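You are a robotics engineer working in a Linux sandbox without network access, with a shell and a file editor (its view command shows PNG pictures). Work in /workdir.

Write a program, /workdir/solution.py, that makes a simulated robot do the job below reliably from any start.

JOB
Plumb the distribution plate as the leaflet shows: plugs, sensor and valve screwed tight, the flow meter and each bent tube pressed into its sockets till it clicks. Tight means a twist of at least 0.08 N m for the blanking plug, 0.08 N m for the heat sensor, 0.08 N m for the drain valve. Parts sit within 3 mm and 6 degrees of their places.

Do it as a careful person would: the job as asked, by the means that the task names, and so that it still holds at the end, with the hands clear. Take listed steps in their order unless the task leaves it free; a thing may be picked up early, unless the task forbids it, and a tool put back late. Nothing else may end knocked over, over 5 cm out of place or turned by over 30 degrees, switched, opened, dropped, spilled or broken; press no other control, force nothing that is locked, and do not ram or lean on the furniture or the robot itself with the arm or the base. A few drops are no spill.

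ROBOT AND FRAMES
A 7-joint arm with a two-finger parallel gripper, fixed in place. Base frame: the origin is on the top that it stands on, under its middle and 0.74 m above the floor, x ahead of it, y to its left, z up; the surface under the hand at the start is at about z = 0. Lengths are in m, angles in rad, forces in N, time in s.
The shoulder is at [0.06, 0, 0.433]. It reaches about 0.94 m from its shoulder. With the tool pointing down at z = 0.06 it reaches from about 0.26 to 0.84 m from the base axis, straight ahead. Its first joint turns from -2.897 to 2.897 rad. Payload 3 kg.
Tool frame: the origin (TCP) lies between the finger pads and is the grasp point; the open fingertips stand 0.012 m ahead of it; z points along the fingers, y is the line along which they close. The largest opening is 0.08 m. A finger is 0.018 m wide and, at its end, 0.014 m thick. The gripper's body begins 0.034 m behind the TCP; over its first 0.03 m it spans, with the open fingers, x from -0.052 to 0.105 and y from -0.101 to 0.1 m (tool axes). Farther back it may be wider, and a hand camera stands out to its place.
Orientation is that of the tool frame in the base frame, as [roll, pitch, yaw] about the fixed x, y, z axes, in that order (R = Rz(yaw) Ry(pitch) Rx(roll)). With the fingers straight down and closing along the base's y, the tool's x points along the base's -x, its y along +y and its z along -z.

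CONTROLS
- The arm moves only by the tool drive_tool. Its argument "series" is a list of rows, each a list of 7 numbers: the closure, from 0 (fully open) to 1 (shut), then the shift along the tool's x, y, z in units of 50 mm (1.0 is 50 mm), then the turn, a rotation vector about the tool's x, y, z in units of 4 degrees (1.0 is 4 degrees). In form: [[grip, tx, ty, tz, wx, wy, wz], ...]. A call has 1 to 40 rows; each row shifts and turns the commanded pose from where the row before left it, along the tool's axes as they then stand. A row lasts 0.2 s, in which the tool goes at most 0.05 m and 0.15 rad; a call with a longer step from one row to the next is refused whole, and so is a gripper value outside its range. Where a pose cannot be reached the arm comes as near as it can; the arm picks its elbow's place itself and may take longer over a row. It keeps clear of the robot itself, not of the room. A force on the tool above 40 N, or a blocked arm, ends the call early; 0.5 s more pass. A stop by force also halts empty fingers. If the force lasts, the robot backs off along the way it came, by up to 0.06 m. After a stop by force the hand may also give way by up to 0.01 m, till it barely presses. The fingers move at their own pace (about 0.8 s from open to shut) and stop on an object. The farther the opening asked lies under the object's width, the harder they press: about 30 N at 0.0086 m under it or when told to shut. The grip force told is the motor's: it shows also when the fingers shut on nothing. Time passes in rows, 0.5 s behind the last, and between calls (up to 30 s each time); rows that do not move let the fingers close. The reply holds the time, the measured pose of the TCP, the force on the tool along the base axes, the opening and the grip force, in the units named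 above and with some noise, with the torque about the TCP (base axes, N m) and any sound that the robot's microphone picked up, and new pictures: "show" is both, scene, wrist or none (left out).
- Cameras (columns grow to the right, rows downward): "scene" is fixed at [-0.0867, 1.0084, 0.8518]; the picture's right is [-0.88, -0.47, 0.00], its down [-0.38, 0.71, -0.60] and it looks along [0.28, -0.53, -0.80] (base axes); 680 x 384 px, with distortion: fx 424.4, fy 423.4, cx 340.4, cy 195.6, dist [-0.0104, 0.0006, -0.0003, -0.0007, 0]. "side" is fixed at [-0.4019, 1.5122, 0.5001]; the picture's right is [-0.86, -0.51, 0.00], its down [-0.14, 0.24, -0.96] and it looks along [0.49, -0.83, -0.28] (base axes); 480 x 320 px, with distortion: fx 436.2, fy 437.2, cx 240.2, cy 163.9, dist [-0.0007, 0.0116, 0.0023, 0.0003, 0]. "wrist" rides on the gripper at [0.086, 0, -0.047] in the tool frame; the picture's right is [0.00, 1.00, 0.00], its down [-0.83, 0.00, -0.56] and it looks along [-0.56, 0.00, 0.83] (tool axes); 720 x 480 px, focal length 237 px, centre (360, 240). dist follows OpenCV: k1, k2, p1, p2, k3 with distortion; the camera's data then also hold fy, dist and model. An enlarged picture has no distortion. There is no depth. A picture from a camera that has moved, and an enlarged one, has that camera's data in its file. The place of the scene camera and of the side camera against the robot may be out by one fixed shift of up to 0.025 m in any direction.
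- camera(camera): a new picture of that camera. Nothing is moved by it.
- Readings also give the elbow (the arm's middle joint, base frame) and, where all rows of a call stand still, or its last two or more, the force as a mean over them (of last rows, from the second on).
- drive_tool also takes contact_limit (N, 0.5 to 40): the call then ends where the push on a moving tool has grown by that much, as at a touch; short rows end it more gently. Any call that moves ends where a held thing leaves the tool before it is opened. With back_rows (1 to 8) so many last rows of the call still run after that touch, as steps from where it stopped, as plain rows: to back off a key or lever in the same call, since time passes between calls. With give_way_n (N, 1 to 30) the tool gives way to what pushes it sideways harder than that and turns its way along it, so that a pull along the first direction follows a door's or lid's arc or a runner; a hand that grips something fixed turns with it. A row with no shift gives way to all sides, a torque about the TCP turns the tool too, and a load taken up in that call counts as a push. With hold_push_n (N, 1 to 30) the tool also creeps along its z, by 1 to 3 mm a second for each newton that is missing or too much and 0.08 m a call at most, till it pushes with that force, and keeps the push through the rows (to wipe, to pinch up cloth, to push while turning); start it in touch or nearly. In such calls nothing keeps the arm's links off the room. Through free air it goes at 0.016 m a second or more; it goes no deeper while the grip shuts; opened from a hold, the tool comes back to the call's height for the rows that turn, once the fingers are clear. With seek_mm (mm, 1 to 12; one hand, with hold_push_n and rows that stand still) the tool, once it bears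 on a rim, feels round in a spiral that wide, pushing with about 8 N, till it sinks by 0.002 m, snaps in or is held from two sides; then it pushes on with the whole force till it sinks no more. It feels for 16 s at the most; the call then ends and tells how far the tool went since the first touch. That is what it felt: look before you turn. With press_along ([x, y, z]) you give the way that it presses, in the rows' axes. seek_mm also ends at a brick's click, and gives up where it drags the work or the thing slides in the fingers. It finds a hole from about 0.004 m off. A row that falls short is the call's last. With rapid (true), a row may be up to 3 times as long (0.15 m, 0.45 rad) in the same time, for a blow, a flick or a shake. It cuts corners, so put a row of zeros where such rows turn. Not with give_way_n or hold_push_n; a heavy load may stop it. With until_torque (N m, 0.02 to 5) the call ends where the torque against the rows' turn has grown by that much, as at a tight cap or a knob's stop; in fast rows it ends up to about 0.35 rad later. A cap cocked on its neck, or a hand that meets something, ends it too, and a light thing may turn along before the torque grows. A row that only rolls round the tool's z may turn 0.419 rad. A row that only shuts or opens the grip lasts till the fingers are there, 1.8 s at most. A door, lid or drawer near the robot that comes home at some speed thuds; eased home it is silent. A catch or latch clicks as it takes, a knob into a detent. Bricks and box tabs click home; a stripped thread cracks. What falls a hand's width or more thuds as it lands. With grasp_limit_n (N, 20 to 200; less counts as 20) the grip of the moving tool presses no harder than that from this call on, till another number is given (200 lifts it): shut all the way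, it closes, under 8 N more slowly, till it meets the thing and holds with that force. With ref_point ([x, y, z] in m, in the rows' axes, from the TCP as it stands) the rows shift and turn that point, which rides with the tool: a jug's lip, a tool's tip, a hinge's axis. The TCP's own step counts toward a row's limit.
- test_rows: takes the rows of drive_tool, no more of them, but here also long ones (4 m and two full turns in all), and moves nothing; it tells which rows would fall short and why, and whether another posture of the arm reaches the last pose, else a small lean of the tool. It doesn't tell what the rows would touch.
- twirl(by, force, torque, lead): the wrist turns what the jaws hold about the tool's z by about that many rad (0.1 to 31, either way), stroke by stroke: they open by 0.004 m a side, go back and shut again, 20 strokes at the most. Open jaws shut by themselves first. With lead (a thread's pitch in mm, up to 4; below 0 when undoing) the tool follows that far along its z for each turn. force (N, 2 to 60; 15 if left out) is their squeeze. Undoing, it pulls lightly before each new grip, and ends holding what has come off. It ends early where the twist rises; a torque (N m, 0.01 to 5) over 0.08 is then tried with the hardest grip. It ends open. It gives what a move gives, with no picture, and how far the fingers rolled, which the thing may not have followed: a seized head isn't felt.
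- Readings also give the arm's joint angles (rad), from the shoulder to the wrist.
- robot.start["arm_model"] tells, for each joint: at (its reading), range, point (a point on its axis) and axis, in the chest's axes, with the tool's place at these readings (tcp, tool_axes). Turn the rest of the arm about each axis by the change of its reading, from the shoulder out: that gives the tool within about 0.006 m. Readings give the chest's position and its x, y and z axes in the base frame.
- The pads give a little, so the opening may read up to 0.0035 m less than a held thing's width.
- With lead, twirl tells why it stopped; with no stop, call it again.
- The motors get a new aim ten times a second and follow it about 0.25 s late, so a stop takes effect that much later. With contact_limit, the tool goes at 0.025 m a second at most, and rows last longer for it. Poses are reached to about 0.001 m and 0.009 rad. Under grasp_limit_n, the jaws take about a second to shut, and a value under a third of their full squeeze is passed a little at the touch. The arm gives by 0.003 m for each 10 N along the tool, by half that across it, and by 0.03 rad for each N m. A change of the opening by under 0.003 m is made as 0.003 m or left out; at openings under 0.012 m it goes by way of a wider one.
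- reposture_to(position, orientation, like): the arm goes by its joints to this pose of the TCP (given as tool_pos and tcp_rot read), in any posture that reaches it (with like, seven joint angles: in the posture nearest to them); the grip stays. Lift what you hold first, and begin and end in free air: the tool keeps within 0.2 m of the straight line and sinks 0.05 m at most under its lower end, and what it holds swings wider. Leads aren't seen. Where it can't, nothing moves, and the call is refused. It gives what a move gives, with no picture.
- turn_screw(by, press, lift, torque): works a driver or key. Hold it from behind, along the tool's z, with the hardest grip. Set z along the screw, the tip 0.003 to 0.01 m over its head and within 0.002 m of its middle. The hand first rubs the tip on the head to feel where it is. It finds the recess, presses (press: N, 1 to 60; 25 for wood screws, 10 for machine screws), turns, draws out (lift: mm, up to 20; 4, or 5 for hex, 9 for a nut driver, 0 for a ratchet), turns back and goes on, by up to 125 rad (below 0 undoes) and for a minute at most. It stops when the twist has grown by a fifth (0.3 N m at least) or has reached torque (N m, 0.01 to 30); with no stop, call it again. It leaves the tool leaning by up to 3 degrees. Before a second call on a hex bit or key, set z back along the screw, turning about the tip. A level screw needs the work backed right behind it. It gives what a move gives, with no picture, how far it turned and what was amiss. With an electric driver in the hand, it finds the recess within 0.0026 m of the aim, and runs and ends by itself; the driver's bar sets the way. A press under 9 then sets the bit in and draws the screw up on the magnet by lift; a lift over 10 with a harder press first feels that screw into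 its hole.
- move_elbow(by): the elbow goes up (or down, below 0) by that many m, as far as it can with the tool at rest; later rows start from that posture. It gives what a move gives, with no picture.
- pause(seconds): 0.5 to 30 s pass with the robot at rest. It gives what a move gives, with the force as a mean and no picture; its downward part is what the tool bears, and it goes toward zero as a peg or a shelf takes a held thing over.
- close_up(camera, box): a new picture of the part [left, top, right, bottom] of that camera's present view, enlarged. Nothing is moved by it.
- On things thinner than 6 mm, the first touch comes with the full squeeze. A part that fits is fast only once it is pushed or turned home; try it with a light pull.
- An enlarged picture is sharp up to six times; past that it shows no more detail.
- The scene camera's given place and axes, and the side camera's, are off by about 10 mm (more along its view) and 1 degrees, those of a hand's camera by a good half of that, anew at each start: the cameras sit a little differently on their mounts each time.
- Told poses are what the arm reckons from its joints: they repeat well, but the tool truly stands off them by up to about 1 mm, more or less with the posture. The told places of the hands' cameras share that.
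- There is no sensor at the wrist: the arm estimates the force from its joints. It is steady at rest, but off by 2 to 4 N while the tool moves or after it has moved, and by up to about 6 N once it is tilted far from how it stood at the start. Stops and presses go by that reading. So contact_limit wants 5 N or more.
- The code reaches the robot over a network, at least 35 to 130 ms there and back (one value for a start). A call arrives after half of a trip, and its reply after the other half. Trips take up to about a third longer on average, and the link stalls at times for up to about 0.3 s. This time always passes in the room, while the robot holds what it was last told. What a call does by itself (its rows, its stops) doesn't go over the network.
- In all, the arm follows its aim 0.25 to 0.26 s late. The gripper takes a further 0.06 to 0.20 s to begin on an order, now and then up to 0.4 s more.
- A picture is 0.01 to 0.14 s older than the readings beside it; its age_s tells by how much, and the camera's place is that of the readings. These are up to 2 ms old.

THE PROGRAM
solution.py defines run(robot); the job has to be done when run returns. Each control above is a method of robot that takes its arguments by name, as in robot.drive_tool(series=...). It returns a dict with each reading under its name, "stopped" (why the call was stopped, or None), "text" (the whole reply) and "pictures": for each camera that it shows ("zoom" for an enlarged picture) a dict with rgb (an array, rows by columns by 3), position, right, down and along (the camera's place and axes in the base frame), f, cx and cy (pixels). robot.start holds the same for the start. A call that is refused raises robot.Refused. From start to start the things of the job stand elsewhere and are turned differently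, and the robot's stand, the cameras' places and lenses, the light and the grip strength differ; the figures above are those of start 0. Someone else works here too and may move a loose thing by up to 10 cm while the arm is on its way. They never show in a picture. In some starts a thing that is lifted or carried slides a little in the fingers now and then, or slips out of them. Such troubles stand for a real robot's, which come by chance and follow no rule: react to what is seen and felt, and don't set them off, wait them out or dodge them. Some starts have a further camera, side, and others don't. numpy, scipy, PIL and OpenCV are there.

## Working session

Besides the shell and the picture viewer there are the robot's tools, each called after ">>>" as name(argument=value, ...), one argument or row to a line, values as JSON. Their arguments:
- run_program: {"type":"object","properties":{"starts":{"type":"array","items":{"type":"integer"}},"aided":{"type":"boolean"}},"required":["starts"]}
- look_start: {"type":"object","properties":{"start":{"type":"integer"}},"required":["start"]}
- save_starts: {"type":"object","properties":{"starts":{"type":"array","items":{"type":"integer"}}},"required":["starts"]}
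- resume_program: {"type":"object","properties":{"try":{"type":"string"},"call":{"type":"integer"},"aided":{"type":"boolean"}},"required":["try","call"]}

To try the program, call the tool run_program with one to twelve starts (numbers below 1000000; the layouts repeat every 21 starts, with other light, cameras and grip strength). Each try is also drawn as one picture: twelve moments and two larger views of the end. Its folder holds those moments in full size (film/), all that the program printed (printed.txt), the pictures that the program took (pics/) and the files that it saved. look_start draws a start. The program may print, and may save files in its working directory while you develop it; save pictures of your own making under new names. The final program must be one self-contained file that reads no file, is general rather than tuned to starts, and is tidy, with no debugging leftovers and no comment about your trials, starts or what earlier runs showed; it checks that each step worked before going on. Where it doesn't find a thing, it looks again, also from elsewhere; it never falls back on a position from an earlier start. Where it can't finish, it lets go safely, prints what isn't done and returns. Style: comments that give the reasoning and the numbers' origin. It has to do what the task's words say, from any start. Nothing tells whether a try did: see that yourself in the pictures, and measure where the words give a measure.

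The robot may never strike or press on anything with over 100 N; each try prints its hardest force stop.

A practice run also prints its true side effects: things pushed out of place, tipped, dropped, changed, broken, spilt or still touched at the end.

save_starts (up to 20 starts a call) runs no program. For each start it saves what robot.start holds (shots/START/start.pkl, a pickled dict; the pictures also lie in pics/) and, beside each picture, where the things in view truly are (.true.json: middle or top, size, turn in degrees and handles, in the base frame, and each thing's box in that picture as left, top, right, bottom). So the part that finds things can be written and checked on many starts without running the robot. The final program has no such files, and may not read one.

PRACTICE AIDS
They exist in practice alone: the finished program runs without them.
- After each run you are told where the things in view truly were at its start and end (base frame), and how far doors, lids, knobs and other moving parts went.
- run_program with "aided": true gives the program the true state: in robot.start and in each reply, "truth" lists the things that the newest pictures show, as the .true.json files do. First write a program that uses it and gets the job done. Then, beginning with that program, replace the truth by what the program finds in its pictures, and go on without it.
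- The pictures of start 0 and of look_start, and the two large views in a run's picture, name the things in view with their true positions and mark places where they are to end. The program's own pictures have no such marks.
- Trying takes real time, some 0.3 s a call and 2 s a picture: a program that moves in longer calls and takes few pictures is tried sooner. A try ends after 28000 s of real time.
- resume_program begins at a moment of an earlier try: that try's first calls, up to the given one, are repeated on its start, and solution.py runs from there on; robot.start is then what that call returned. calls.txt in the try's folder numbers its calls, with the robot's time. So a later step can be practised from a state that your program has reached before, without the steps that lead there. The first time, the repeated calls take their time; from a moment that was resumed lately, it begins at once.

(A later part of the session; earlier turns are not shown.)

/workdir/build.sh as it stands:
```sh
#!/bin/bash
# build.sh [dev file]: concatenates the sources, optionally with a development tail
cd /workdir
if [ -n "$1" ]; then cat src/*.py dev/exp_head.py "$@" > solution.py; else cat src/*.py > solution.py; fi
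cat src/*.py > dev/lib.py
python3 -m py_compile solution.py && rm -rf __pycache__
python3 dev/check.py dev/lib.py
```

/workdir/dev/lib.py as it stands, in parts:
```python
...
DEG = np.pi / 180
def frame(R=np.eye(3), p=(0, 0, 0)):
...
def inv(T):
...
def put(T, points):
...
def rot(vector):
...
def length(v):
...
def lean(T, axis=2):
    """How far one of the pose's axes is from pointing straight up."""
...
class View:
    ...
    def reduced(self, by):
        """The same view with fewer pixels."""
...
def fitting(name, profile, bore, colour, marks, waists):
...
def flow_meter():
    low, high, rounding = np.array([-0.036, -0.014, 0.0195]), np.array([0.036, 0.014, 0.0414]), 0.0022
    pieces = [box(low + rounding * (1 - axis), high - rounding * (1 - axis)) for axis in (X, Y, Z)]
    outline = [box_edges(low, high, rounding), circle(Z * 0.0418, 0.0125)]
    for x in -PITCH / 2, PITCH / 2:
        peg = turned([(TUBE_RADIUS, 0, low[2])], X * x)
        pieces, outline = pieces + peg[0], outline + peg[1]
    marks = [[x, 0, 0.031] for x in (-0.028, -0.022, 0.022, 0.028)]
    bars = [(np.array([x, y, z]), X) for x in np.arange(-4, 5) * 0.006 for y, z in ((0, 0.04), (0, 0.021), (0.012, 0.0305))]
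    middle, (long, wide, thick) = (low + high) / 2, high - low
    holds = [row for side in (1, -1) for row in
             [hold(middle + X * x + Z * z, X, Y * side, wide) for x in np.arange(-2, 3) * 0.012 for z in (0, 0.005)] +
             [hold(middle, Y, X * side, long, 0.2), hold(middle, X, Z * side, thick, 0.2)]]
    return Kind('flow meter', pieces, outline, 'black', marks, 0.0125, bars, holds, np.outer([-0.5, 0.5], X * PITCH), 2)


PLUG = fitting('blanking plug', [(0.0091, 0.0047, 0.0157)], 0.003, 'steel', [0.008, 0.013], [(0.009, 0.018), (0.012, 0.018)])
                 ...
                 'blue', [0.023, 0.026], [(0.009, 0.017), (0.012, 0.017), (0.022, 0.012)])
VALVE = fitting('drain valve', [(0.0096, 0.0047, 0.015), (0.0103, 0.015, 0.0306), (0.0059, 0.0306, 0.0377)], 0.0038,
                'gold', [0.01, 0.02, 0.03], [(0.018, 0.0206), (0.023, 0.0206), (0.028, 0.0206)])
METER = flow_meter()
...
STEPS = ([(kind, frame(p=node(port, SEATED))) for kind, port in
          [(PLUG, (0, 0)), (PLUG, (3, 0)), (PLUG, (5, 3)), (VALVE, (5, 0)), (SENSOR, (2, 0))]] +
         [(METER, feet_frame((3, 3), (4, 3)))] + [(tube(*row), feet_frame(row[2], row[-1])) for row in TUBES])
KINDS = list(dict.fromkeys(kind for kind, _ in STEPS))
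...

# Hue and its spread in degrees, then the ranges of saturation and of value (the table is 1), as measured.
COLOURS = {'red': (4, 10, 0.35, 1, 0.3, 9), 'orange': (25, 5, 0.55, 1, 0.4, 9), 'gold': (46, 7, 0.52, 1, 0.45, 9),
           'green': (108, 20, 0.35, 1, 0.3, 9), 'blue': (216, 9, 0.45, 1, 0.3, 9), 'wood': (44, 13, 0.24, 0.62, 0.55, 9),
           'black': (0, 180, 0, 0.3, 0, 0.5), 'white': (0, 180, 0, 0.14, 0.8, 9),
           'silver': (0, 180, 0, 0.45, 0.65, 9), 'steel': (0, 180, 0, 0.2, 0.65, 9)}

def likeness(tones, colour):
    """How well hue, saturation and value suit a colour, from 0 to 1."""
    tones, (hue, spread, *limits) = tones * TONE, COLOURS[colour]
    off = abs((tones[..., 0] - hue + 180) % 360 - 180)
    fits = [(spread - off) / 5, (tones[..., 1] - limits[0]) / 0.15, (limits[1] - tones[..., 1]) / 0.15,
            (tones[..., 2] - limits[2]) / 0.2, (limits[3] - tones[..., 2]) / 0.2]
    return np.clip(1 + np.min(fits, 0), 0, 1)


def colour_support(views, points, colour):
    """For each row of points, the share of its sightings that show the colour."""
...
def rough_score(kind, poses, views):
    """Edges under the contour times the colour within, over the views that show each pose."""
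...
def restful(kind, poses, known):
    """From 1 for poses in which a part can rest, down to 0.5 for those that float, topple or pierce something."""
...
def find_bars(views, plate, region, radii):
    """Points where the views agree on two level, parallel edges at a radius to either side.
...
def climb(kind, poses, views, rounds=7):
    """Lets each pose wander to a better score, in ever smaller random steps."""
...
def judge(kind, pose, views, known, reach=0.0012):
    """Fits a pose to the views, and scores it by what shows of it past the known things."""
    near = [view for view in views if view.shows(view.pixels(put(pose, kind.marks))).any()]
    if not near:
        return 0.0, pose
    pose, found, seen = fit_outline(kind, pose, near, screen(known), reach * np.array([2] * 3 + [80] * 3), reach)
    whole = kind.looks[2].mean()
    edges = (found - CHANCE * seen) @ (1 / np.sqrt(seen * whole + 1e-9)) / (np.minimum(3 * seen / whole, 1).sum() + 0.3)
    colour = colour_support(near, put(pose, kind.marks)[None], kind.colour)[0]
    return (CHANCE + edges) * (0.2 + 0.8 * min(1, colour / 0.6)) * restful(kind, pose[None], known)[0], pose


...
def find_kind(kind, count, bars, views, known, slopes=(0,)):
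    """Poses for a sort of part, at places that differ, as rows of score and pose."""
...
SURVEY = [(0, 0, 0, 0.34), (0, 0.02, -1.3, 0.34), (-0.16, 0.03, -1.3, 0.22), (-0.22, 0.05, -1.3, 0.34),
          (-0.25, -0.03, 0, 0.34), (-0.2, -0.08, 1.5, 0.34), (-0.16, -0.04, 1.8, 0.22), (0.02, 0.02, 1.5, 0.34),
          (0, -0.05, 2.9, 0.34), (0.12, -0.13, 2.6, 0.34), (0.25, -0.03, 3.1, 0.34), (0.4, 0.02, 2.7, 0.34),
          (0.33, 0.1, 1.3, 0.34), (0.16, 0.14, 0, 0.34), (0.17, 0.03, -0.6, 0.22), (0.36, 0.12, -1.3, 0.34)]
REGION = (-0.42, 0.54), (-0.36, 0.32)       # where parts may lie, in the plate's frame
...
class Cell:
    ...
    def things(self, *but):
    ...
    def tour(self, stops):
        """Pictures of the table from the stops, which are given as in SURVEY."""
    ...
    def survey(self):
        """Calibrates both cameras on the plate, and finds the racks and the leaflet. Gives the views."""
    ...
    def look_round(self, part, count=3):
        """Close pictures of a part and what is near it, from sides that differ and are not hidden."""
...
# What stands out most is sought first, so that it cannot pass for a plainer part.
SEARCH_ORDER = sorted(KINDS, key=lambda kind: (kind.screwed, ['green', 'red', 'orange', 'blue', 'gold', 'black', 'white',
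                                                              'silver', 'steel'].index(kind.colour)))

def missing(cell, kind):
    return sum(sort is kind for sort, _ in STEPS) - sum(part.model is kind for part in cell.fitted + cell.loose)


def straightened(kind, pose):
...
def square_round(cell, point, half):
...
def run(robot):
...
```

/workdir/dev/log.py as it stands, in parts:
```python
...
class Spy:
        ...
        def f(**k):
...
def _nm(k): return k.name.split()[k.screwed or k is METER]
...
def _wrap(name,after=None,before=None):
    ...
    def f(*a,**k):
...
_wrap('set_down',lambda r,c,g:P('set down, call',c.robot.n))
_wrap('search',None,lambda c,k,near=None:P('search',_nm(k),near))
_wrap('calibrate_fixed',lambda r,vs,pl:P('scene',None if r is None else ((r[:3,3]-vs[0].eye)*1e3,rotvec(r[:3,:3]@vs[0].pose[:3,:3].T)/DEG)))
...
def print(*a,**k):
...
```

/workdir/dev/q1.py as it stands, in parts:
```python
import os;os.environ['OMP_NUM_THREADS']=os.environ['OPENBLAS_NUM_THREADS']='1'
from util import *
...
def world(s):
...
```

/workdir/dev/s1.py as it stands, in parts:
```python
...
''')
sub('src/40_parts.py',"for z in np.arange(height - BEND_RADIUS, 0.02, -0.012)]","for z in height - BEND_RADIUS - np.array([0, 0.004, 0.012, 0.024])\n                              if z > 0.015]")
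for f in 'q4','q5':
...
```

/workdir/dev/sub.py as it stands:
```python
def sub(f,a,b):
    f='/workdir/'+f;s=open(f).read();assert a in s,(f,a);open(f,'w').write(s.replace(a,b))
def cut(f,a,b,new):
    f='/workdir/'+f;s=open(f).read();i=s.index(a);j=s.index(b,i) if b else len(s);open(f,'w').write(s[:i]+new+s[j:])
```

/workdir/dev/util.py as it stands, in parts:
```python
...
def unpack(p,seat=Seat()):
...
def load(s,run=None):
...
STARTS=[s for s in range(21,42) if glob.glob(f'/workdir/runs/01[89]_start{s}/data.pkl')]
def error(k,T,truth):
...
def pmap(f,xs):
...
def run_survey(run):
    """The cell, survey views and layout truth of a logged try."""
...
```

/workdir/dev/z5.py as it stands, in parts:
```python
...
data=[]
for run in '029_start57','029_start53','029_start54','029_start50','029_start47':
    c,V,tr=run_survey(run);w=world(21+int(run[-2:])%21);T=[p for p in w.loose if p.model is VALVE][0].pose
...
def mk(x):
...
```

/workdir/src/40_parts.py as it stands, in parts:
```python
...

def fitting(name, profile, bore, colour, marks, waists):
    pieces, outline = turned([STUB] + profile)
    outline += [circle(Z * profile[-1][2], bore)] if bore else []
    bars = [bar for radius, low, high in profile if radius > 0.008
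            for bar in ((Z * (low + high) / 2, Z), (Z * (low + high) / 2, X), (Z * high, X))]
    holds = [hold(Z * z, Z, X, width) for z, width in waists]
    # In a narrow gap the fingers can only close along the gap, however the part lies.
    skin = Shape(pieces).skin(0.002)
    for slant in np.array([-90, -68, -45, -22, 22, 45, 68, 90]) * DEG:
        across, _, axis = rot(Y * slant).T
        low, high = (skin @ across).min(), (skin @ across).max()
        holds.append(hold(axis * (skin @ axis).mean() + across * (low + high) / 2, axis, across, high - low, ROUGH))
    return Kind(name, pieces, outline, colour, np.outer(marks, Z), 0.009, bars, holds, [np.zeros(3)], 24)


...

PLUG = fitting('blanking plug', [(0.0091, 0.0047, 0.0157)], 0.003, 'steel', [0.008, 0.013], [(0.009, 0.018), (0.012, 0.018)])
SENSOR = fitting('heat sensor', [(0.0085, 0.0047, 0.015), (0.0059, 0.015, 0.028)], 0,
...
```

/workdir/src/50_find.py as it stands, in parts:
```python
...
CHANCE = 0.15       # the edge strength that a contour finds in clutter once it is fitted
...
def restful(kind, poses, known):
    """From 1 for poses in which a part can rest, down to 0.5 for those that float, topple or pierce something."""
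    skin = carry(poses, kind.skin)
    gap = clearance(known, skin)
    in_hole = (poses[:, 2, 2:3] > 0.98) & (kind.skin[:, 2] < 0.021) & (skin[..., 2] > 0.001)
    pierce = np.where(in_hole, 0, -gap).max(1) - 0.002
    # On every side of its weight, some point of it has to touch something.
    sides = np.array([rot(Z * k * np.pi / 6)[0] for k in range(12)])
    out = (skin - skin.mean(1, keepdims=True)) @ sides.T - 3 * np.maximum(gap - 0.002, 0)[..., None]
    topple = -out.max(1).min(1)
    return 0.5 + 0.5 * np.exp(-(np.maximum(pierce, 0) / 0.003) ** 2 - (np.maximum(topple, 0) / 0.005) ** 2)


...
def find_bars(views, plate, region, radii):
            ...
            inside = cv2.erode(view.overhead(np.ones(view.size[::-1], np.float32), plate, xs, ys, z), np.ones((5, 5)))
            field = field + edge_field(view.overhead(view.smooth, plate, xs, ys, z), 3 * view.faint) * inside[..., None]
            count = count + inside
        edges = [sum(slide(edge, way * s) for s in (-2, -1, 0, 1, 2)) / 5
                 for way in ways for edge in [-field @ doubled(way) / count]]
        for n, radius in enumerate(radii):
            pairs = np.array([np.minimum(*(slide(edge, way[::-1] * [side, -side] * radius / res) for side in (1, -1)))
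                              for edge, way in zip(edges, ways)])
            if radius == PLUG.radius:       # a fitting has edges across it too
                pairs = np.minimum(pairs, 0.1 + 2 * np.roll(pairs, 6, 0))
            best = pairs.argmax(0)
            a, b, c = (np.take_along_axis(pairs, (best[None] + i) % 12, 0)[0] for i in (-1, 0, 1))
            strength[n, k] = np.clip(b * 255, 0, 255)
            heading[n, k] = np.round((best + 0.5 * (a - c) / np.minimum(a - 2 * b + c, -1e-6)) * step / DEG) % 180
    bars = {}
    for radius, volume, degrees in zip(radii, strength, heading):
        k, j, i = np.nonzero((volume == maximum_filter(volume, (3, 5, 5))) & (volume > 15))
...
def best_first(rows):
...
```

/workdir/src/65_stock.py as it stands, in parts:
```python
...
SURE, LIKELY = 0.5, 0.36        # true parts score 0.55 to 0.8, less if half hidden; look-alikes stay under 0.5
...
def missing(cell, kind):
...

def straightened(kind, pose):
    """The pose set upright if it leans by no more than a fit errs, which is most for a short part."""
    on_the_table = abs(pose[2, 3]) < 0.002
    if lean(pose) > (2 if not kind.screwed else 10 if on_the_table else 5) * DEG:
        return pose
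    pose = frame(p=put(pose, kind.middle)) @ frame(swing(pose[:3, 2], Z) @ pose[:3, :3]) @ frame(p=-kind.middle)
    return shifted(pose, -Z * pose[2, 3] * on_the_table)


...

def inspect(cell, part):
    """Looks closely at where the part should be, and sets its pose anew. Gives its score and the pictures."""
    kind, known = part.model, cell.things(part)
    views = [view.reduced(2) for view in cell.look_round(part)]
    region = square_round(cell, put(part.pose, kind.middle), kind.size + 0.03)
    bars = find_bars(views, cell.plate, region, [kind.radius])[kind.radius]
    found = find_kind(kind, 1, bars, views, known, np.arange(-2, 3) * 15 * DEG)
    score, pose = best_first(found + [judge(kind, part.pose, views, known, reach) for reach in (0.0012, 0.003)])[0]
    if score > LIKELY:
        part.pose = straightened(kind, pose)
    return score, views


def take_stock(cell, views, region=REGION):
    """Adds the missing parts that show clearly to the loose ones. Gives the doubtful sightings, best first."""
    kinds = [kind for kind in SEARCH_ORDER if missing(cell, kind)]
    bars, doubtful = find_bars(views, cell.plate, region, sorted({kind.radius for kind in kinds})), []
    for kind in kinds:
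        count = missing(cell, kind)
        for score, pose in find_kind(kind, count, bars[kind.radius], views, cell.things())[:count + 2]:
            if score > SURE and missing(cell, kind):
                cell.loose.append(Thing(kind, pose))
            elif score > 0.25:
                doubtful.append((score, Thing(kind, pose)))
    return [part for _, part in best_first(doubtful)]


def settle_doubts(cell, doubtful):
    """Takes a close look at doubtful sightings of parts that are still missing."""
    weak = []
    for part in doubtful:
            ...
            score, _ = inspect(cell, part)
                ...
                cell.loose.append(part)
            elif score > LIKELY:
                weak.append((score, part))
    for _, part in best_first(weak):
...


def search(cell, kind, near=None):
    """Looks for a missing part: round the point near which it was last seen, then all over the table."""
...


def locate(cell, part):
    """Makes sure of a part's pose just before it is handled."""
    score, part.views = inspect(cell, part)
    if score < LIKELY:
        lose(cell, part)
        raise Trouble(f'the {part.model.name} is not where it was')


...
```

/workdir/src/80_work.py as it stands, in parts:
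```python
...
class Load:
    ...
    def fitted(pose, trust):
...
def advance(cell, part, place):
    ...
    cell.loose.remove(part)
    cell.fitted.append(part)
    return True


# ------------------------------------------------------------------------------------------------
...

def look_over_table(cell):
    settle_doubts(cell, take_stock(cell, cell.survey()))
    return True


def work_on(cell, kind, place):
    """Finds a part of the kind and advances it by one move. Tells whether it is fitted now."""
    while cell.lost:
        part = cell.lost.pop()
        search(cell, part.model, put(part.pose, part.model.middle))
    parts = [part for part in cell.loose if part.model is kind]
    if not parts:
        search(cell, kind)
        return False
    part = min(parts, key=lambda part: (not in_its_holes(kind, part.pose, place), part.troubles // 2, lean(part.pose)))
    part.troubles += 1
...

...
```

```bash
cd /workdir/dev; cat > z6.py <<'EOF'
exec(open('z5.py').read().split("def one")[0])
def test(k):
  for i in 0,5,1,6:
    V,T,kn=data[i];o=[]
    F=T@frame(rot(X*np.pi),Z*.0377)
    for P in T,F:
        o.append(max(judge(k,P@frame(p=Z*dz),V,kn,r)[0] for dz in(-.002,0,.002) for r in(.0012,.003)))
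        o.append(rough_score(k,climb(k,P[None],V)[0],V)[0])
    print('   true %.2f (rough %.2f) flipped %.2f (%.2f)'%tuple(o),colour_support(V,put(T,k.marks)[None],k.colour))
lib.COLOURS['brass']=(47,7,.36,1,.45,9)
for x in [9.6,4.7,15,7,15,10.3,30.6,5.9,37.7,3.8],[9.9,4.9,13.3,6.3,16,10.2,30.2,5.7,37.8,4.3]:
    k=mk(x);test(k);k.colour='brass';test(k)
EOF
time python3 z6.py
```

```text
   true 0.15 (rough 0.11) flipped 0.09 (0.06) [0.22]
   true 0.43 (rough 0.27) flipped 0.24 (0.16) [0.93]
   true 0.57 (rough 0.39) flipped 0.43 (0.31) [0.86]
   true 0.59 (rough 0.39) flipped 0.49 (0.35) [0.93]
   true 0.31 (rough 0.17) flipped 0.17 (0.10) [0.67]
   true 0.43 (rough 0.27) flipped 0.24 (0.18) [0.94]
   true 0.57 (rough 0.44) flipped 0.43 (0.36) [0.97]
   true 0.59 (rough 0.39) flipped 0.49 (0.35) [0.94]
   true 0.16 (rough 0.09) flipped 0.07 (0.05) [0.22]
   true 0.44 (rough 0.25) flipped 0.23 (0.14) [0.93]
   true 0.56 (rough 0.39) flipped 0.43 (0.31) [0.86]
   true 0.58 (rough 0.39) flipped 0.50 (0.34) [0.93]
   true 0.32 (rough 0.16) flipped 0.13 (0.07) [0.67]
   true 0.44 (rough 0.25) flipped 0.23 (0.17) [0.94]
   true 0.56 (rough 0.42) flipped 0.43 (0.36) [0.97]
   true 0.58 (rough 0.39) flipped 0.50 (0.34) [0.94]
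real	0m46.145s
user	0m45.486s
sys	0m0.501s
```

```bash
cd /workdir/dev; cat > /tmp/ed.py <<'EOF'
from sub import *
cut('src/40_parts.py',"VALVE = fitting(","METER = ","""VALVE = fitting('drain valve', [(0.0098, 0.0047, 0.0133), (0.0065, 0.0133, 0.016), (0.0103, 0.016, 0.0304),
                                (0.0057, 0.0304, 0.0377)], 0.0042,
                'brass', [0.01, 0.02, 0.03], [(0.018, 0.0206), (0.023, 0.0206), (0.028, 0.0206)])
""")
sub('src/40_parts.py',"""    middle, (long, wide, thick)""","""    bars += [(np.array([x, 0, 0.041]), Y) for x in (-0.024, 0.024)]         # between its dial and its ends
    middle, (long, wide, thick)""")
cut('src/50_find.py',"COLOURS = {","\n\n\ndef likeness","""COLOURS = {'green': (108, 20, 0.35, 1, 0.3, 9), 'red': (4, 10, 0.35, 1, 0.3, 9), 'orange': (25, 5, 0.55, 1, 0.4, 9),
           'blue': (216, 9, 0.45, 1, 0.3, 9), 'gold': (46, 7, 0.52, 1, 0.45, 9), 'brass': (47, 7, 0.33, 1, 0.45, 9),
           'black': (0, 180, 0, 0.3, 0, 0.5), 'white': (0, 180, 0, 0.14, 0.8, 9), 'silver': (0, 180, 0, 0.45, 0.65, 9),
           'steel': (0, 180, 0, 0.2, 0.65, 9), 'wood': (44, 13, 0.24, 0.62, 0.55, 9)}""")
sub('src/50_find.py',"""# Hue and its spread in degrees, then the ranges of saturation and of value (the table is 1), as measured.
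""","""# Hue and its spread in degrees, then the ranges of saturation and of value (the table is 1), as measured.
# Those that stand out most come first.
""")
cut('src/65_stock.py',"SEARCH_ORDER = ","\n\n\ndef missing","SEARCH_ORDER = sorted(KINDS, key=lambda kind: (kind.screwed, list(COLOURS).index(kind.colour)))")
sub('src/50_find.py',"""    colour = colour_support(near, put""","""    edges *= 1.25 if kind is VALVE else 1       # its knurls and streaks of light blot out a fifth of its edges
    colour = colour_support(near, put""")
EOF
PYTHONPATH=. python3 /tmp/ed.py; cd ..; ./build.sh dev/log.py; cd dev
cat > z2.py <<'EOF'
import os;os.environ['OMP_NUM_THREADS']=os.environ['OPENBLAS_NUM_THREADS']='1'
from util import *
import lib
from q1 import world
def nm(k): return k.name.split()[k.screwed or k is METER]
names=sys.argv[1].split(',');N=int(sys.argv[2])
def one(run):
    if run.isdigit(): d,c=load(int(run));V=[unpack(p,c.seat) for p in d['pics']];tr=d['truth']
    else: c,V,tr=run_survey(run)
    w=world(21+int(run[-2:])%21);log=[];ks=[k for k in SEARCH_ORDER if nm(k) in names]
    for j in range(N):
        o=np.random.default_rng(j).random(2)*.002;bars=find_bars(V,c.plate,np.array(REGION)+o[:,None],sorted({k.radius for k in ks}))
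        for k in ks:
            kn=c.things()+[p for p in w.loose if SEARCH_ORDER.index(p.model)<SEARCH_ORDER.index(k)];n=3 if k is PLUG else 1
            r=find_kind(k,n,bars[k.radius],V,kn)
            log.append(nm(k)[:3]+' '+' '.join(('%.2f'%s)[1:]+('' if error(k,p,tr)[0]<7 and error(k,p,tr)[1]<15 else 'x') for s,p in r[:n+1]))
    return run[-2:]+' '+'|'.join(sorted(log))
for r in pmap(one,sys.argv[3:] or [str(s) for s in STARTS]+[f[8:] for f in sorted(glob.glob('../runs/029*'))]): print(r,flush=True)
EOF
time python3 z2.py meter,valve 2
```

```text
29 lines over 120 
21 met .55 .25x|met .55 .29x|val .67|val .67
22 met .74 .26x|met .74 .31x|val .66|val .66
23 met .62 .26x|met .62 .26x|val .61|val .61
24 met .62 .23x|met .62 .24x|val .66|val .66
25 met .72 .28x|met .72 .30x|val .68|val .68
26 met .70 .28x|met .70 .28x|val .72|val .72
27 met .57|met .57|val .62|val .63
28 met .64|met .64|val .62|val .63
29 met .66 .15x|met .68 .18x|val .53|val .53
30 met .64 .25x|met .64 .33x|val .69|val .70
31 met .58 .29x|met .58 .29x|val .60|val .61
32 met .66|met .66|val .64|val .64
33 met .64 .18x|met .65 .21x|val .35 .23x|val .36 .26x
35 met .59 .33x|met .59 .33x|val .61 .16x|val .61 .17x
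36 met .70 .28x|met .70 .29x|val .22x .17x|val .23x .17x
37 met .66 .32x|met .67 .35x|val .73|val .74
38 met .58 .28x|met .58 .28x|val .59|val .59
39 met .75 .23x|met .75 .23x|val .67 .23x|val .67 .23x
40 met .65 .19x|met .65 .23x|val .61|val .63
41 met .70 .20x|met .71 .23x|val .67|val .67
44 met .62|met .62 .33x|val .61|val .61
46 met .69 .25x|met .69 .26x|val .70|val .70
47 met .68 .33x|met .68 .36x|val .65|val .66
48 met .58 .16x|met .58 .22x|val .61|val .61
49 met .70|met .70|val .64|val .64 .22x
50 met .68 .28x|met .70 .29x|val .58|val .58
52 met .58 .33x|met .58 .33x|val .66|val .66
53 met .67 .15x|met .68 .18x|val .64|val .65
54 met .65 .25x|met .65 .29x|val .42 .24x|val .43 .23x
57 met .68 .29x|met .68 .31x|val .18x .14x|val .22x .17x
real	7m49.719s
user	15m13.092s
sys	0m3.185s
```

```bash
cd /workdir/dev; cat > z7.py <<'EOF'
import os;os.environ['OMP_NUM_THREADS']=os.environ['OPENBLAS_NUM_THREADS']='1'
from util import *
import lib
from q1 import world
def one(run):
    if run.isdigit(): d,c=load(int(run));V=[unpack(p,c.seat) for p in d['pics']];tr=d['truth']
    else: c,V,tr=run_survey(run)
    w=world(21+int(run[-2:])%21);k=VALVE;T=[p for p in w.loose if p.model is k][0].pose
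    kn=c.things()+[p for p in w.loose if SEARCH_ORDER.index(p.model)<SEARCH_ORDER.index(k)];o=[run]
    s,T=judge(k,T,V,kn);o.append('true %.2f rough %.2f rest %.2f'%(s,rough_score(k,T[None],V)[0],restful(k,T[None],kn)[0]))
    bars=find_bars(V,c.plate,square_round(c,T[:3,3],.1),[k.radius])[k.radius];J=lib.judge
    def j(k,p,*a):
        r=J(k,p,*a);D=inv(T)@p;E=inv(T)@r[1];o.append('  rough %.2f %s %d -> %.2f %s %d'%(rough_score(k,p[None],V)[0],(put(D,k.middle)-k.middle)*1e3,lean(D)/DEG,r[0],(put(E,k.middle)-k.middle)*1e3,lean(E)/DEG));return r
    lib.judge=j;find_kind(k,1,bars,V,kn);lib.judge=J
    P,Dr,S=bars;i=np.flatnonzero(length(P-put(T,k.middle))<.025)
    o+=['  bar %s %s %.2f'%(put(inv(T),P[n])*1e3,Dr[n]@T[:3,:3],S[n]) for n in i]
    return '\n'.join(o)
for r in pmap(one,['36','029_start57','33','029_start54']): print(r,flush=True)
EOF
time python3 z7.py
```

```text
36
true 0.38 rough 0.16 rest 1.00
  rough 0.13 [-2.14 -8.43  7.8 ] 113 -> 0.18 [-3.53 -8.3   7.71] 109
  rough 0.12 [-0.54 -8.41  5.41] 119 -> 0.17 [-0.61 -8.33  5.32] 119
  rough 0.12 [-4.89 -3.17  6.01] 61 -> 0.16 [-6.1  -2.02  6.45] 62
  rough 0.11 [ 0.24 -7.02  6.32] 44 -> 0.18 [ 0.41 -5.56  6.33] 47
  rough 0.11 [-2.01 -1.65  7.04] 64 -> 0.11 [-1.99 -2.57  7.61] 62
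  rough 0.11 [-0.92 -7.02  2.31] 134 -> 0.13 [-1.6  -9.1   1.36] 135
  rough 0.13 [ 0.41 -5.56  6.33] 47 -> 0.15 [-1.16 -7.49  7.19] 49
  rough 0.13 [-3.53 -8.3   7.71] 109 -> 0.18 [-4.29 -8.5   7.44] 108
  bar [-3.74 15.24 37.41] [ 0.35 -0.71 -0.62] 0.09
  bar [-1.7   0.2   5.63] [-0.31  0.52 -0.8 ] 0.29
  bar [  2.93 -15.9   18.71] [-0.3   0.49 -0.82] 0.26
  bar [  0.15 -10.52  20.52] [-0.38  0.77  0.52] 0.32
  bar [-2.77 -4.65 25.11] [ 0.3  -0.63 -0.72] 0.30
  bar [-16.12  12.55  32.97] [ 0.34 -0.69 -0.64] 0.15
  bar [-17.78  15.01  25.28] [-0.47  0.86 -0.21] 0.15
  bar [-16.05  11.11  17.42] [ 0.03 -0.14 -0.99] 0.20
  bar [-15.65   9.66   9.07] [ 0.06 -0.19 -0.98] 0.15
  bar [-16.     3.34  27.4 ] [-0.38  0.75  0.54] 0.07
  bar [-14.89 -17.04  12.31] [ 0.29 -0.62 -0.73] 0.09
029_start57
true 0.31 rough 0.15 rest 1.00
  rough 0.12 [-8.22 -2.21  7.39] 114 -> 0.19 [-8.61 -2.23  7.59] 113
  rough 0.12 [-1.38 -0.08  6.81] 105 -> 0.13 [-2.88  0.08  5.87] 103
  rough 0.11 [-2.84 -1.83  8.56] 77 -> 0.11 [-3.79 -2.79  8.65] 76
  rough 0.12 [-4.01 -3.74  9.42] 70 -> 0.11 [-3.96 -1.45  9.67] 70
  rough 0.11 [ -29.35    9.18 -119.51] 89 -> 0.17 [ -24.2    12.88 -120.01] 89
  rough 0.11 [ -4.31 -10.74   4.79] 108 -> 0.14 [ -5.16 -11.09   6.05] 108
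  rough 0.12 [-8.61 -2.23  7.59] 113 -> 0.18 [-7.42 -1.75  8.11] 117
  rough 0.09 [ -24.2    12.88 -120.01] 89 -> 0.13 [ -23.24   13.78 -120.83] 86
  bar [-1.36  0.34  5.62] [-0.32  0.54 -0.78] 0.30
  bar [-2.6  -4.2  27.84] [ 0.28 -0.59 -0.76] 0.28
  bar [  0.46 -10.5   20.42] [-0.39  0.76  0.52] 0.33
  bar [-8.36  6.15 21.53] [ 0.18 -0.41 -0.89] 0.24
  bar [-9.74  7.75  8.28] [-0.04  0.01 -1.  ] 0.11
  bar [-15.22  11.49  34.66] [ 0.35 -0.71 -0.61] 0.18
  bar [-15.1    2.32  29.01] [ 0.35 -0.71 -0.61] 0.10
  bar [-12.69 -12.54   4.33] [-0.31  0.52 -0.79] 0.11
  bar [-11.6  -21.92  20.29] [-0.32  0.54 -0.78] 0.14
33
true 0.35 rough 0.13 rest 1.00
  rough 0.14 [0.84 0.53 0.62] 3 -> 0.36 [0.13 0.03 0.07] 1
  rough 0.14 [-0.    0.31 -0.4 ] 174 -> 0.33 [-0.12  0.02  0.16] 174
  rough 0.15 [2.06 3.82 0.07] 155 -> 0.31 [1.24 2.69 0.85] 160
  rough 0.13 [1.5  0.86 2.41] 165 -> 0.34 [0.43 0.31 1.03] 170
  rough 0.13 [ 2.35  4.08 -1.51] 24 -> 0.27 [1.26 2.62 0.51] 21
  rough 0.12 [-2.37  0.28 -0.73] 8 -> 0.36 [-0.52  0.02 -0.29] 3
  rough 0.14 [0.13 0.03 0.07] 1 -> 0.35 [-0.04 -0.08 -0.07] 0
  rough 0.14 [-0.52  0.02 -0.29] 3 -> 0.35 [-0.06 -0.07 -0.04] 0
  bar [6.05 8.91 7.63] [-0.87  0.5   0.  ] 0.18
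  bar [-18.85  -0.67   7.63] [-0.99  0.16  0.  ] 0.07
  bar [ 0.   -0.   11.63] [-0.09  1.    0.  ] 0.24
  bar [ -0.98 -19.98  15.63] [-0.  1.  0.] 0.13
  bar [-19.39  -3.45  15.63] [0.17 0.98 0.  ] 0.10
  bar [-9.   20.47 15.63] [ 0.61  0.79 -0.  ] 0.07
  bar [ -4.29 -22.22  23.63] [-0.05  1.    0.  ] 0.15
  bar [20.56 -5.42 23.63] [ 0.67  0.74 -0.  ] 0.08
  bar [-23.29  -1.26  23.63] [0.24 0.97 0.  ] 0.11
  bar [-21.63  -0.14  23.63] [0.31 0.95 0.  ] 0.11
  bar [  4.57 -21.05  27.63] [0.22 0.97 0.  ] 0.07
  bar [ -3.76 -19.44  27.63] [-0.09  1.    0.  ] 0.15
  bar [16.13 -6.   27.63] [ 0.66  0.76 -0.  ] 0.08
  bar [19.4   3.45 31.63] [-0.53  0.85  0.  ] 0.07
  bar [ 0.   -0.   31.63] [ 0.68  0.73 -0.  ] 0.37
  bar [-20.55   5.41  31.63] [-0.97  0.22  0.  ] 0.08
029_start54
true 0.43 rough 0.17 rest 1.00
  rough 0.17 [-1.04  0.41 -0.48] 4 -> 0.44 [-0.13  0.03 -0.11] 1
  rough 0.17 [1.39 1.54 2.97] 169 -> 0.34 [-0.27  0.    1.21] 173
  rough 0.16 [-0.61  1.21  0.09] 172 -> 0.37 [-0.49 -0.03  0.51] 174
  rough 0.16 [-0.08  1.3   1.71] 14 -> 0.40 [ 0.41  1.15 -0.07] 6
  rough 0.13 [-1.85 -2.59 -1.28] 166 -> 0.35 [-1.15 -1.54 -0.96] 171
  rough 0.11 [-23.84 -21.39   4.51] 7 -> 0.07 [-21.85 -22.21   3.07] 6
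  rough 0.16 [-0.13  0.03 -0.11] 1 -> 0.43 [-0.05 -0.05 -0.03] 0
  rough 0.16 [ 0.41  1.15 -0.07] 6 -> 0.43 [ 0.   -0.01 -0.01] 0
  bar [-10.57  -9.5    6.82] [-0.63  0.78 -0.  ] 0.13
  bar [ -2.8  -21.13  10.85] [-0.99 -0.14 -0.01] 0.13
  bar [ -1.14 -20.02  10.87] [-0.99 -0.12 -0.01] 0.13
  bar [20.98 -2.74 11.16] [0.67 0.74 0.01] 0.08
  bar [ -3.96 -19.49  14.85] [-1.   -0.05 -0.01] 0.13
  bar [-2.35 -3.95 14.93] [-0.67  0.74 -0.  ] 0.29
  bar [-15.75   8.74  18.85] [-0.9   0.44 -0.01] 0.07
  bar [ -1.8  -22.84  22.85] [0.02 1.   0.  ] 0.12
  bar [18.08 -9.48 27.1 ] [-0.63  0.78 -0.  ] 0.11
  bar [ -0.21 -14.53  26.9 ] [-0.1   0.99  0.  ] 0.06
  bar [-19.66  -3.51  26.76] [-1.   -0.07 -0.01] 0.10
  bar [18.04 -9.49 31.1 ] [-0.64  0.77 -0.  ] 0.11
  bar [-0.34 -0.15 34.96] [0.82 0.57 0.01] 0.48
  bar [-16.45   5.9   34.83] [-0.96  0.29 -0.01] 0.06
  bar [ 3.46 12.06 39.05] [-0.92  0.39 -0.01] 0.20
real	0m11.399s
user	0m20.861s
sys	0m0.639s
```

```bash
cd /workdir/dev; cat > /tmp/ed.py <<'EOF'
from sub import *
sub('src/40_parts.py',"def fitting(name, profile, bore, colour, marks, waists):","def fitting(name, profile, bore, radius, colour, marks, waists):")
sub('src/40_parts.py',"""    bars = [bar for radius, low, high in profile if radius > 0.008
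""","""    bars = [bar for wide, low, high in profile if wide > 0.008
""")
sub('src/40_parts.py',"np.outer(marks, Z), 0.009, bars","np.outer(marks, Z), radius, bars")
cut('src/40_parts.py',"PLUG = fitting(","METER = ","""PLUG = fitting('blanking plug', [(0.0091, 0.0047, 0.0157)], 0.003, 0.009,
               'steel', [0.008, 0.013], [(0.009, 0.018), (0.012, 0.018)])
SENSOR = fitting('heat sensor', [(0.0085, 0.0047, 0.015), (0.0059, 0.015, 0.028)], 0, 0.009,
                 'blue', [0.023, 0.026], [(0.009, 0.017), (0.012, 0.017), (0.022, 0.012)])
VALVE = fitting('drain valve', [(0.0098, 0.0047, 0.0133), (0.0065, 0.0133, 0.016), (0.0103, 0.016, 0.0304),
                                (0.0057, 0.0304, 0.0377)], 0.0042, 0.0103,
                'brass', [0.003, 0.009, 0.019, 0.027, 0.035], [(0.018, 0.0206), (0.023, 0.0206), (0.028, 0.0206)])
""")
sub('src/50_find.py',"# a fitting has edges across it too","# a short fitting has edges across it too")
EOF
PYTHONPATH=. python3 /tmp/ed.py; cd ..; ./build.sh dev/log.py; cd dev; python3 z7.py | grep -v bar
```

```text
28 lines over 120 
36
true 0.38 rough 0.16 rest 1.00
  rough 0.14 [-3.02 -6.45  6.81] 66 -> 0.24 [-3.5  -6.51  6.83] 67
  rough 0.13 [-3.77 -5.79  8.52] 114 -> 0.16 [-2.78 -4.57  9.03] 109
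  rough 0.13 [-4.93 -8.6   6.29] 111 -> 0.14 [ -5.63 -10.43   6.08] 110
  rough 0.12 [-8.44  4.5   6.86] 68 -> 0.15 [-7.91  5.62  4.9 ] 73
  rough 0.12 [-7.92  0.03  7.57] 112 -> 0.20 [-7.91 -0.34  8.58] 111
  rough 0.11 [-0.97 -8.18  4.47] 123 -> 0.14 [-0.68 -7.9   3.68] 127
  rough 0.15 [-3.5  -6.51  6.83] 67 -> 0.20 [-2.39 -8.71  9.04] 60
  rough 0.12 [-7.91 -0.34  8.58] 111 -> 0.19 [-7.28 -1.09  8.44] 113
029_start57
true 0.31 rough 0.14 rest 1.00
  rough 0.14 [ 1.35  0.   -0.24] 5 -> 0.31 [-0.02  0.01 -0.01] 0
  rough 0.12 [-7.87 -0.69  7.63] 110 -> 0.18 [-7.81 -1.36  8.27] 112
  rough 0.12 [-2.22 -3.66  4.61] 97 -> 0.12 [-1.51 -5.04  4.61] 93
  rough 0.11 [-5.3   2.53  8.3 ] 91 -> 0.07 [-2.52  3.76 10.28] 88
  rough 0.11 [ -2.64 -10.28   4.13] 101 -> 0.15 [ -4.48 -10.99   4.76] 102
  rough 0.12 [-8.37  2.26  5.74] 76 -> 0.16 [-7.98  4.54  5.45] 76
  rough 0.14 [-0.02  0.01 -0.01] 0 -> 0.31 [-0.    0.    0.02] 0
  rough 0.11 [-7.81 -1.36  8.27] 112 -> 0.19 [-8.   -1.85  7.94] 115
33
true 0.39 rough 0.15 rest 1.00
  rough 0.16 [ 0.44  0.25 -0.4 ] 0 -> 0.39 [ 0.05 -0.03 -0.04] 0
  rough 0.14 [-0.04 -0.17 -1.41] 177 -> 0.32 [-0.1  -0.01 -0.79] 177
  rough 0.13 [ 0.11 -0.21  3.63] 172 -> 0.31 [-0.21  0.07  0.93] 173
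  rough 0.10 [ 2.23 -2.65  2.7 ] 159 -> 0.32 [ 0.23 -0.55  0.67] 171
  rough 0.13 [2.82 2.74 1.75] 151 -> 0.26 [2.56 2.64 2.27] 153
  rough 0.09 [-0.32  2.28  0.73] 52 -> 0.16 [0.59 0.79 1.61] 52
  rough 0.15 [ 0.05 -0.03 -0.04] 0 -> 0.39 [-0.02 -0.07 -0.05] 0
  rough 0.13 [ 0.23 -0.55  0.67] 171 -> 0.31 [-0.08  0.06  0.56] 173
029_start54
true 0.46 rough 0.18 rest 1.00
  rough 0.18 [-0.73 -0.08  0.56] 2 -> 0.46 [-0.08 -0.    0.1 ] 0
  rough 0.16 [-0.4   1.12  1.33] 171 -> 0.35 [-0.31  0.14  0.91] 173
  rough 0.12 [ 2.81 -1.53  1.91] 164 -> 0.34 [-0.34 -0.85  0.24] 173
  rough 0.10 [ 2.28 -3.15  0.89] 19 -> 0.38 [-0.08 -1.51  0.71] 8
  rough 0.09 [-44.72   9.69   2.83] 11 -> 0.05 [-44.73   9.33   2.65] 11
  rough 0.10 [-32.98 -29.68  13.55] 126 -> 0.12 [-33.66 -28.9   12.92] 123
  rough 0.17 [-0.08 -0.    0.1 ] 0 -> 0.44 [-0.02 -0.08 -0.04] 0
  rough 0.15 [-0.08 -1.51  0.71] 8 -> 0.45 [-0.04 -0.11  0.05] 1
```

```bash
cd /workdir/dev; cat > /tmp/ed.py <<'EOF'
from sub import *
sub('src/65_stock.py',"            elif score > 0.25:","            elif score > CHANCE:")
sub('src/50_find.py',"""    return 0.5 + 0.5 * np.exp(-(np.maximum(pierce, 0) / 0.003) ** 2 - (np.maximum(topple, 0) / 0.005) ** 2)""",
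"""    on_its_head = kind.screwed & (poses[:, 2, 2] < -0.8)        # looks much like standing, but hardly comes about
    return 0.5 + (0.5 - 0.15 * on_its_head) * np.exp(-(np.maximum(pierce, 0) / 0.003) ** 2 -
                                                     (np.maximum(topple, 0) / 0.005) ** 2)""")
cut('src/65_stock.py',"def inspect","def take_stock",'''def inspect(cell, part):
    """Looks closely at where the part should be, and sets its pose anew. Gives its score and the pictures."""
    kind, known = part.model, cell.things(part)
    views = [view.reduced(2) for view in cell.look_round(part)]
    region = square_round(cell, put(part.pose, kind.middle), kind.size + 0.03)
    bars = find_bars(views, cell.plate, region, [kind.radius])[kind.radius]
    found = find_kind(kind, 1, bars, views, known, np.arange(-2, 3) * 15 * DEG)
    score, pose = best_first(found + [judge(kind, part.pose, views, known, reach) for reach in (0.0012, 0.003)])[0]
    if score > least_score(cell):
        part.pose = straightened(kind, pose)
    return score, views


''')
sub('src/65_stock.py',"def straightened",'''def least_score(cell):
    """The score that counts as a close sighting; it sinks while the whole table is searched in vain."""
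    return max(LIKELY - 0.04 * cell.searches, 0.24)


def straightened''')
sub('src/65_stock.py',"            elif score > LIKELY:\n                weak","            elif score > least_score(cell):\n                weak")
sub('src/65_stock.py',"    if score < LIKELY:\n        lose","    if score <= least_score(cell):\n        lose")
cut('src/65_stock.py',"def search(","def locate",'''def search_table(cell):
    """Looks for missing parts all over the table, each time from other sides."""
    cell.searches += 1
    turn = 0.5 * np.sin(2.0 * cell.searches)
    views = cell.tour([(x, y, spin + turn, 0.85 * away) for x, y, spin, away in SURVEY])
    settle_doubts(cell, take_stock(cell, views))


def search_round(cell, part):
    """Looks for a lost part round the place where it was last; it may have been moved by 0.1 m."""
    near = put(part.pose, part.model.middle)
    x, y, _ = put(inv(cell.plate), near)
    views = cell.tour([(x, y, spin, 0.32) for spin in (-1.5, -0.3, 0.9, 2.1, 3.2)])
    settle_doubts(cell, take_stock(cell, views, square_round(cell, near, 0.13 + part.model.size)))


def find_missing(cell):
    """Seeks all parts that are not accounted for, since the hand cannot keep clear of what it does not know."""
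    while cell.lost:
        search_round(cell, cell.lost.pop())
    while cell.searches < 3 and any(missing(cell, kind) for kind in KINDS):
        search_table(cell)


''')
cut('src/80_work.py',"def look_over_table","    part = min(parts",'''def look_over_table(cell):
    settle_doubts(cell, take_stock(cell, cell.survey()))
    return True


def work_on(cell, kind, place):
    """Finds a part of the kind and advances it by one move. Tells whether it is fitted now."""
    find_missing(cell)
    parts = [part for part in cell.loose if part.model is kind]
    if not parts:
        search_table(cell)
        return False
''')
sub('src/80_work.py',"""    cell.fitted.append(part)
    return True""","""    cell.fitted.append(part)
    if len(cell.loose) + len(cell.fitted) == len(STEPS):
        cell.searches = 0
    return True""")
sub('dev/log.py',"_wrap('search',None,lambda c,k,near=None:P('search',_nm(k),near))","_wrap('search_round',None,lambda c,p:P('search',_nm(p.model),p.pose[:3,3]));_wrap('search_table',None,lambda c:P('search table'))")
EOF
PYTHONPATH=. python3 /tmp/ed.py; cd ..; ./build.sh dev/log.py; cd dev; cat > z8.py <<'EOF'
import os;os.environ['OMP_NUM_THREADS']=os.environ['OPENBLAS_NUM_THREADS']='1'
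from util import *
from q1 import world
def one(s):
    d,_=load(s);c=world(s);k=VALVE;p=[p for p in c.loose if p.model is k][0];T=p.pose;o=[]
    V=[unpack(q,c.seat) for t,ps in d['close'] if 'valve' in t['name'] for q in ps];c.look_round=lambda p:V
    for j in range(4):
        g=np.random.default_rng(j);p.pose=frame(p=put(T,k.middle)+g.normal(size=3)*.004)@frame(rot(g.normal(size=3)))@frame(p=-k.middle)
        s_,_=inspect(c,p);D=inv(T)@p.pose;o.append('%.2f %.1fmm %d'%(s_,length(put(D,k.middle)-k.middle)*1e3,lean(D)/DEG))
    return s,o
for r in pmap(one,[36,32,21,28,39,33]): print(*r)
EOF
python3 z8.py
```

```text
27 lines over 120 
36 ['0.52 0.4mm 0', '0.51 0.6mm 2', '0.52 0.3mm 0', '0.52 0.4mm 0']
32 ['0.69 0.4mm 0', '0.69 0.3mm 0', '0.69 0.5mm 1', '0.69 0.4mm 0']
21 ['0.69 2.2mm 0', '0.68 0.8mm 0', '0.69 1.5mm 0', '0.70 0.7mm 0']
28 ['0.65 1.0mm 0', '0.65 1.0mm 0', '0.64 1.0mm 0', '0.65 1.0mm 0']
39 ['0.67 0.5mm 0', '0.67 0.6mm 0', '0.67 0.4mm 0', '0.67 0.4mm 0']
33 ['0.77 0.4mm 0', '0.76 0.4mm 0', '0.76 0.4mm 0', '0.77 0.4mm 0']
```

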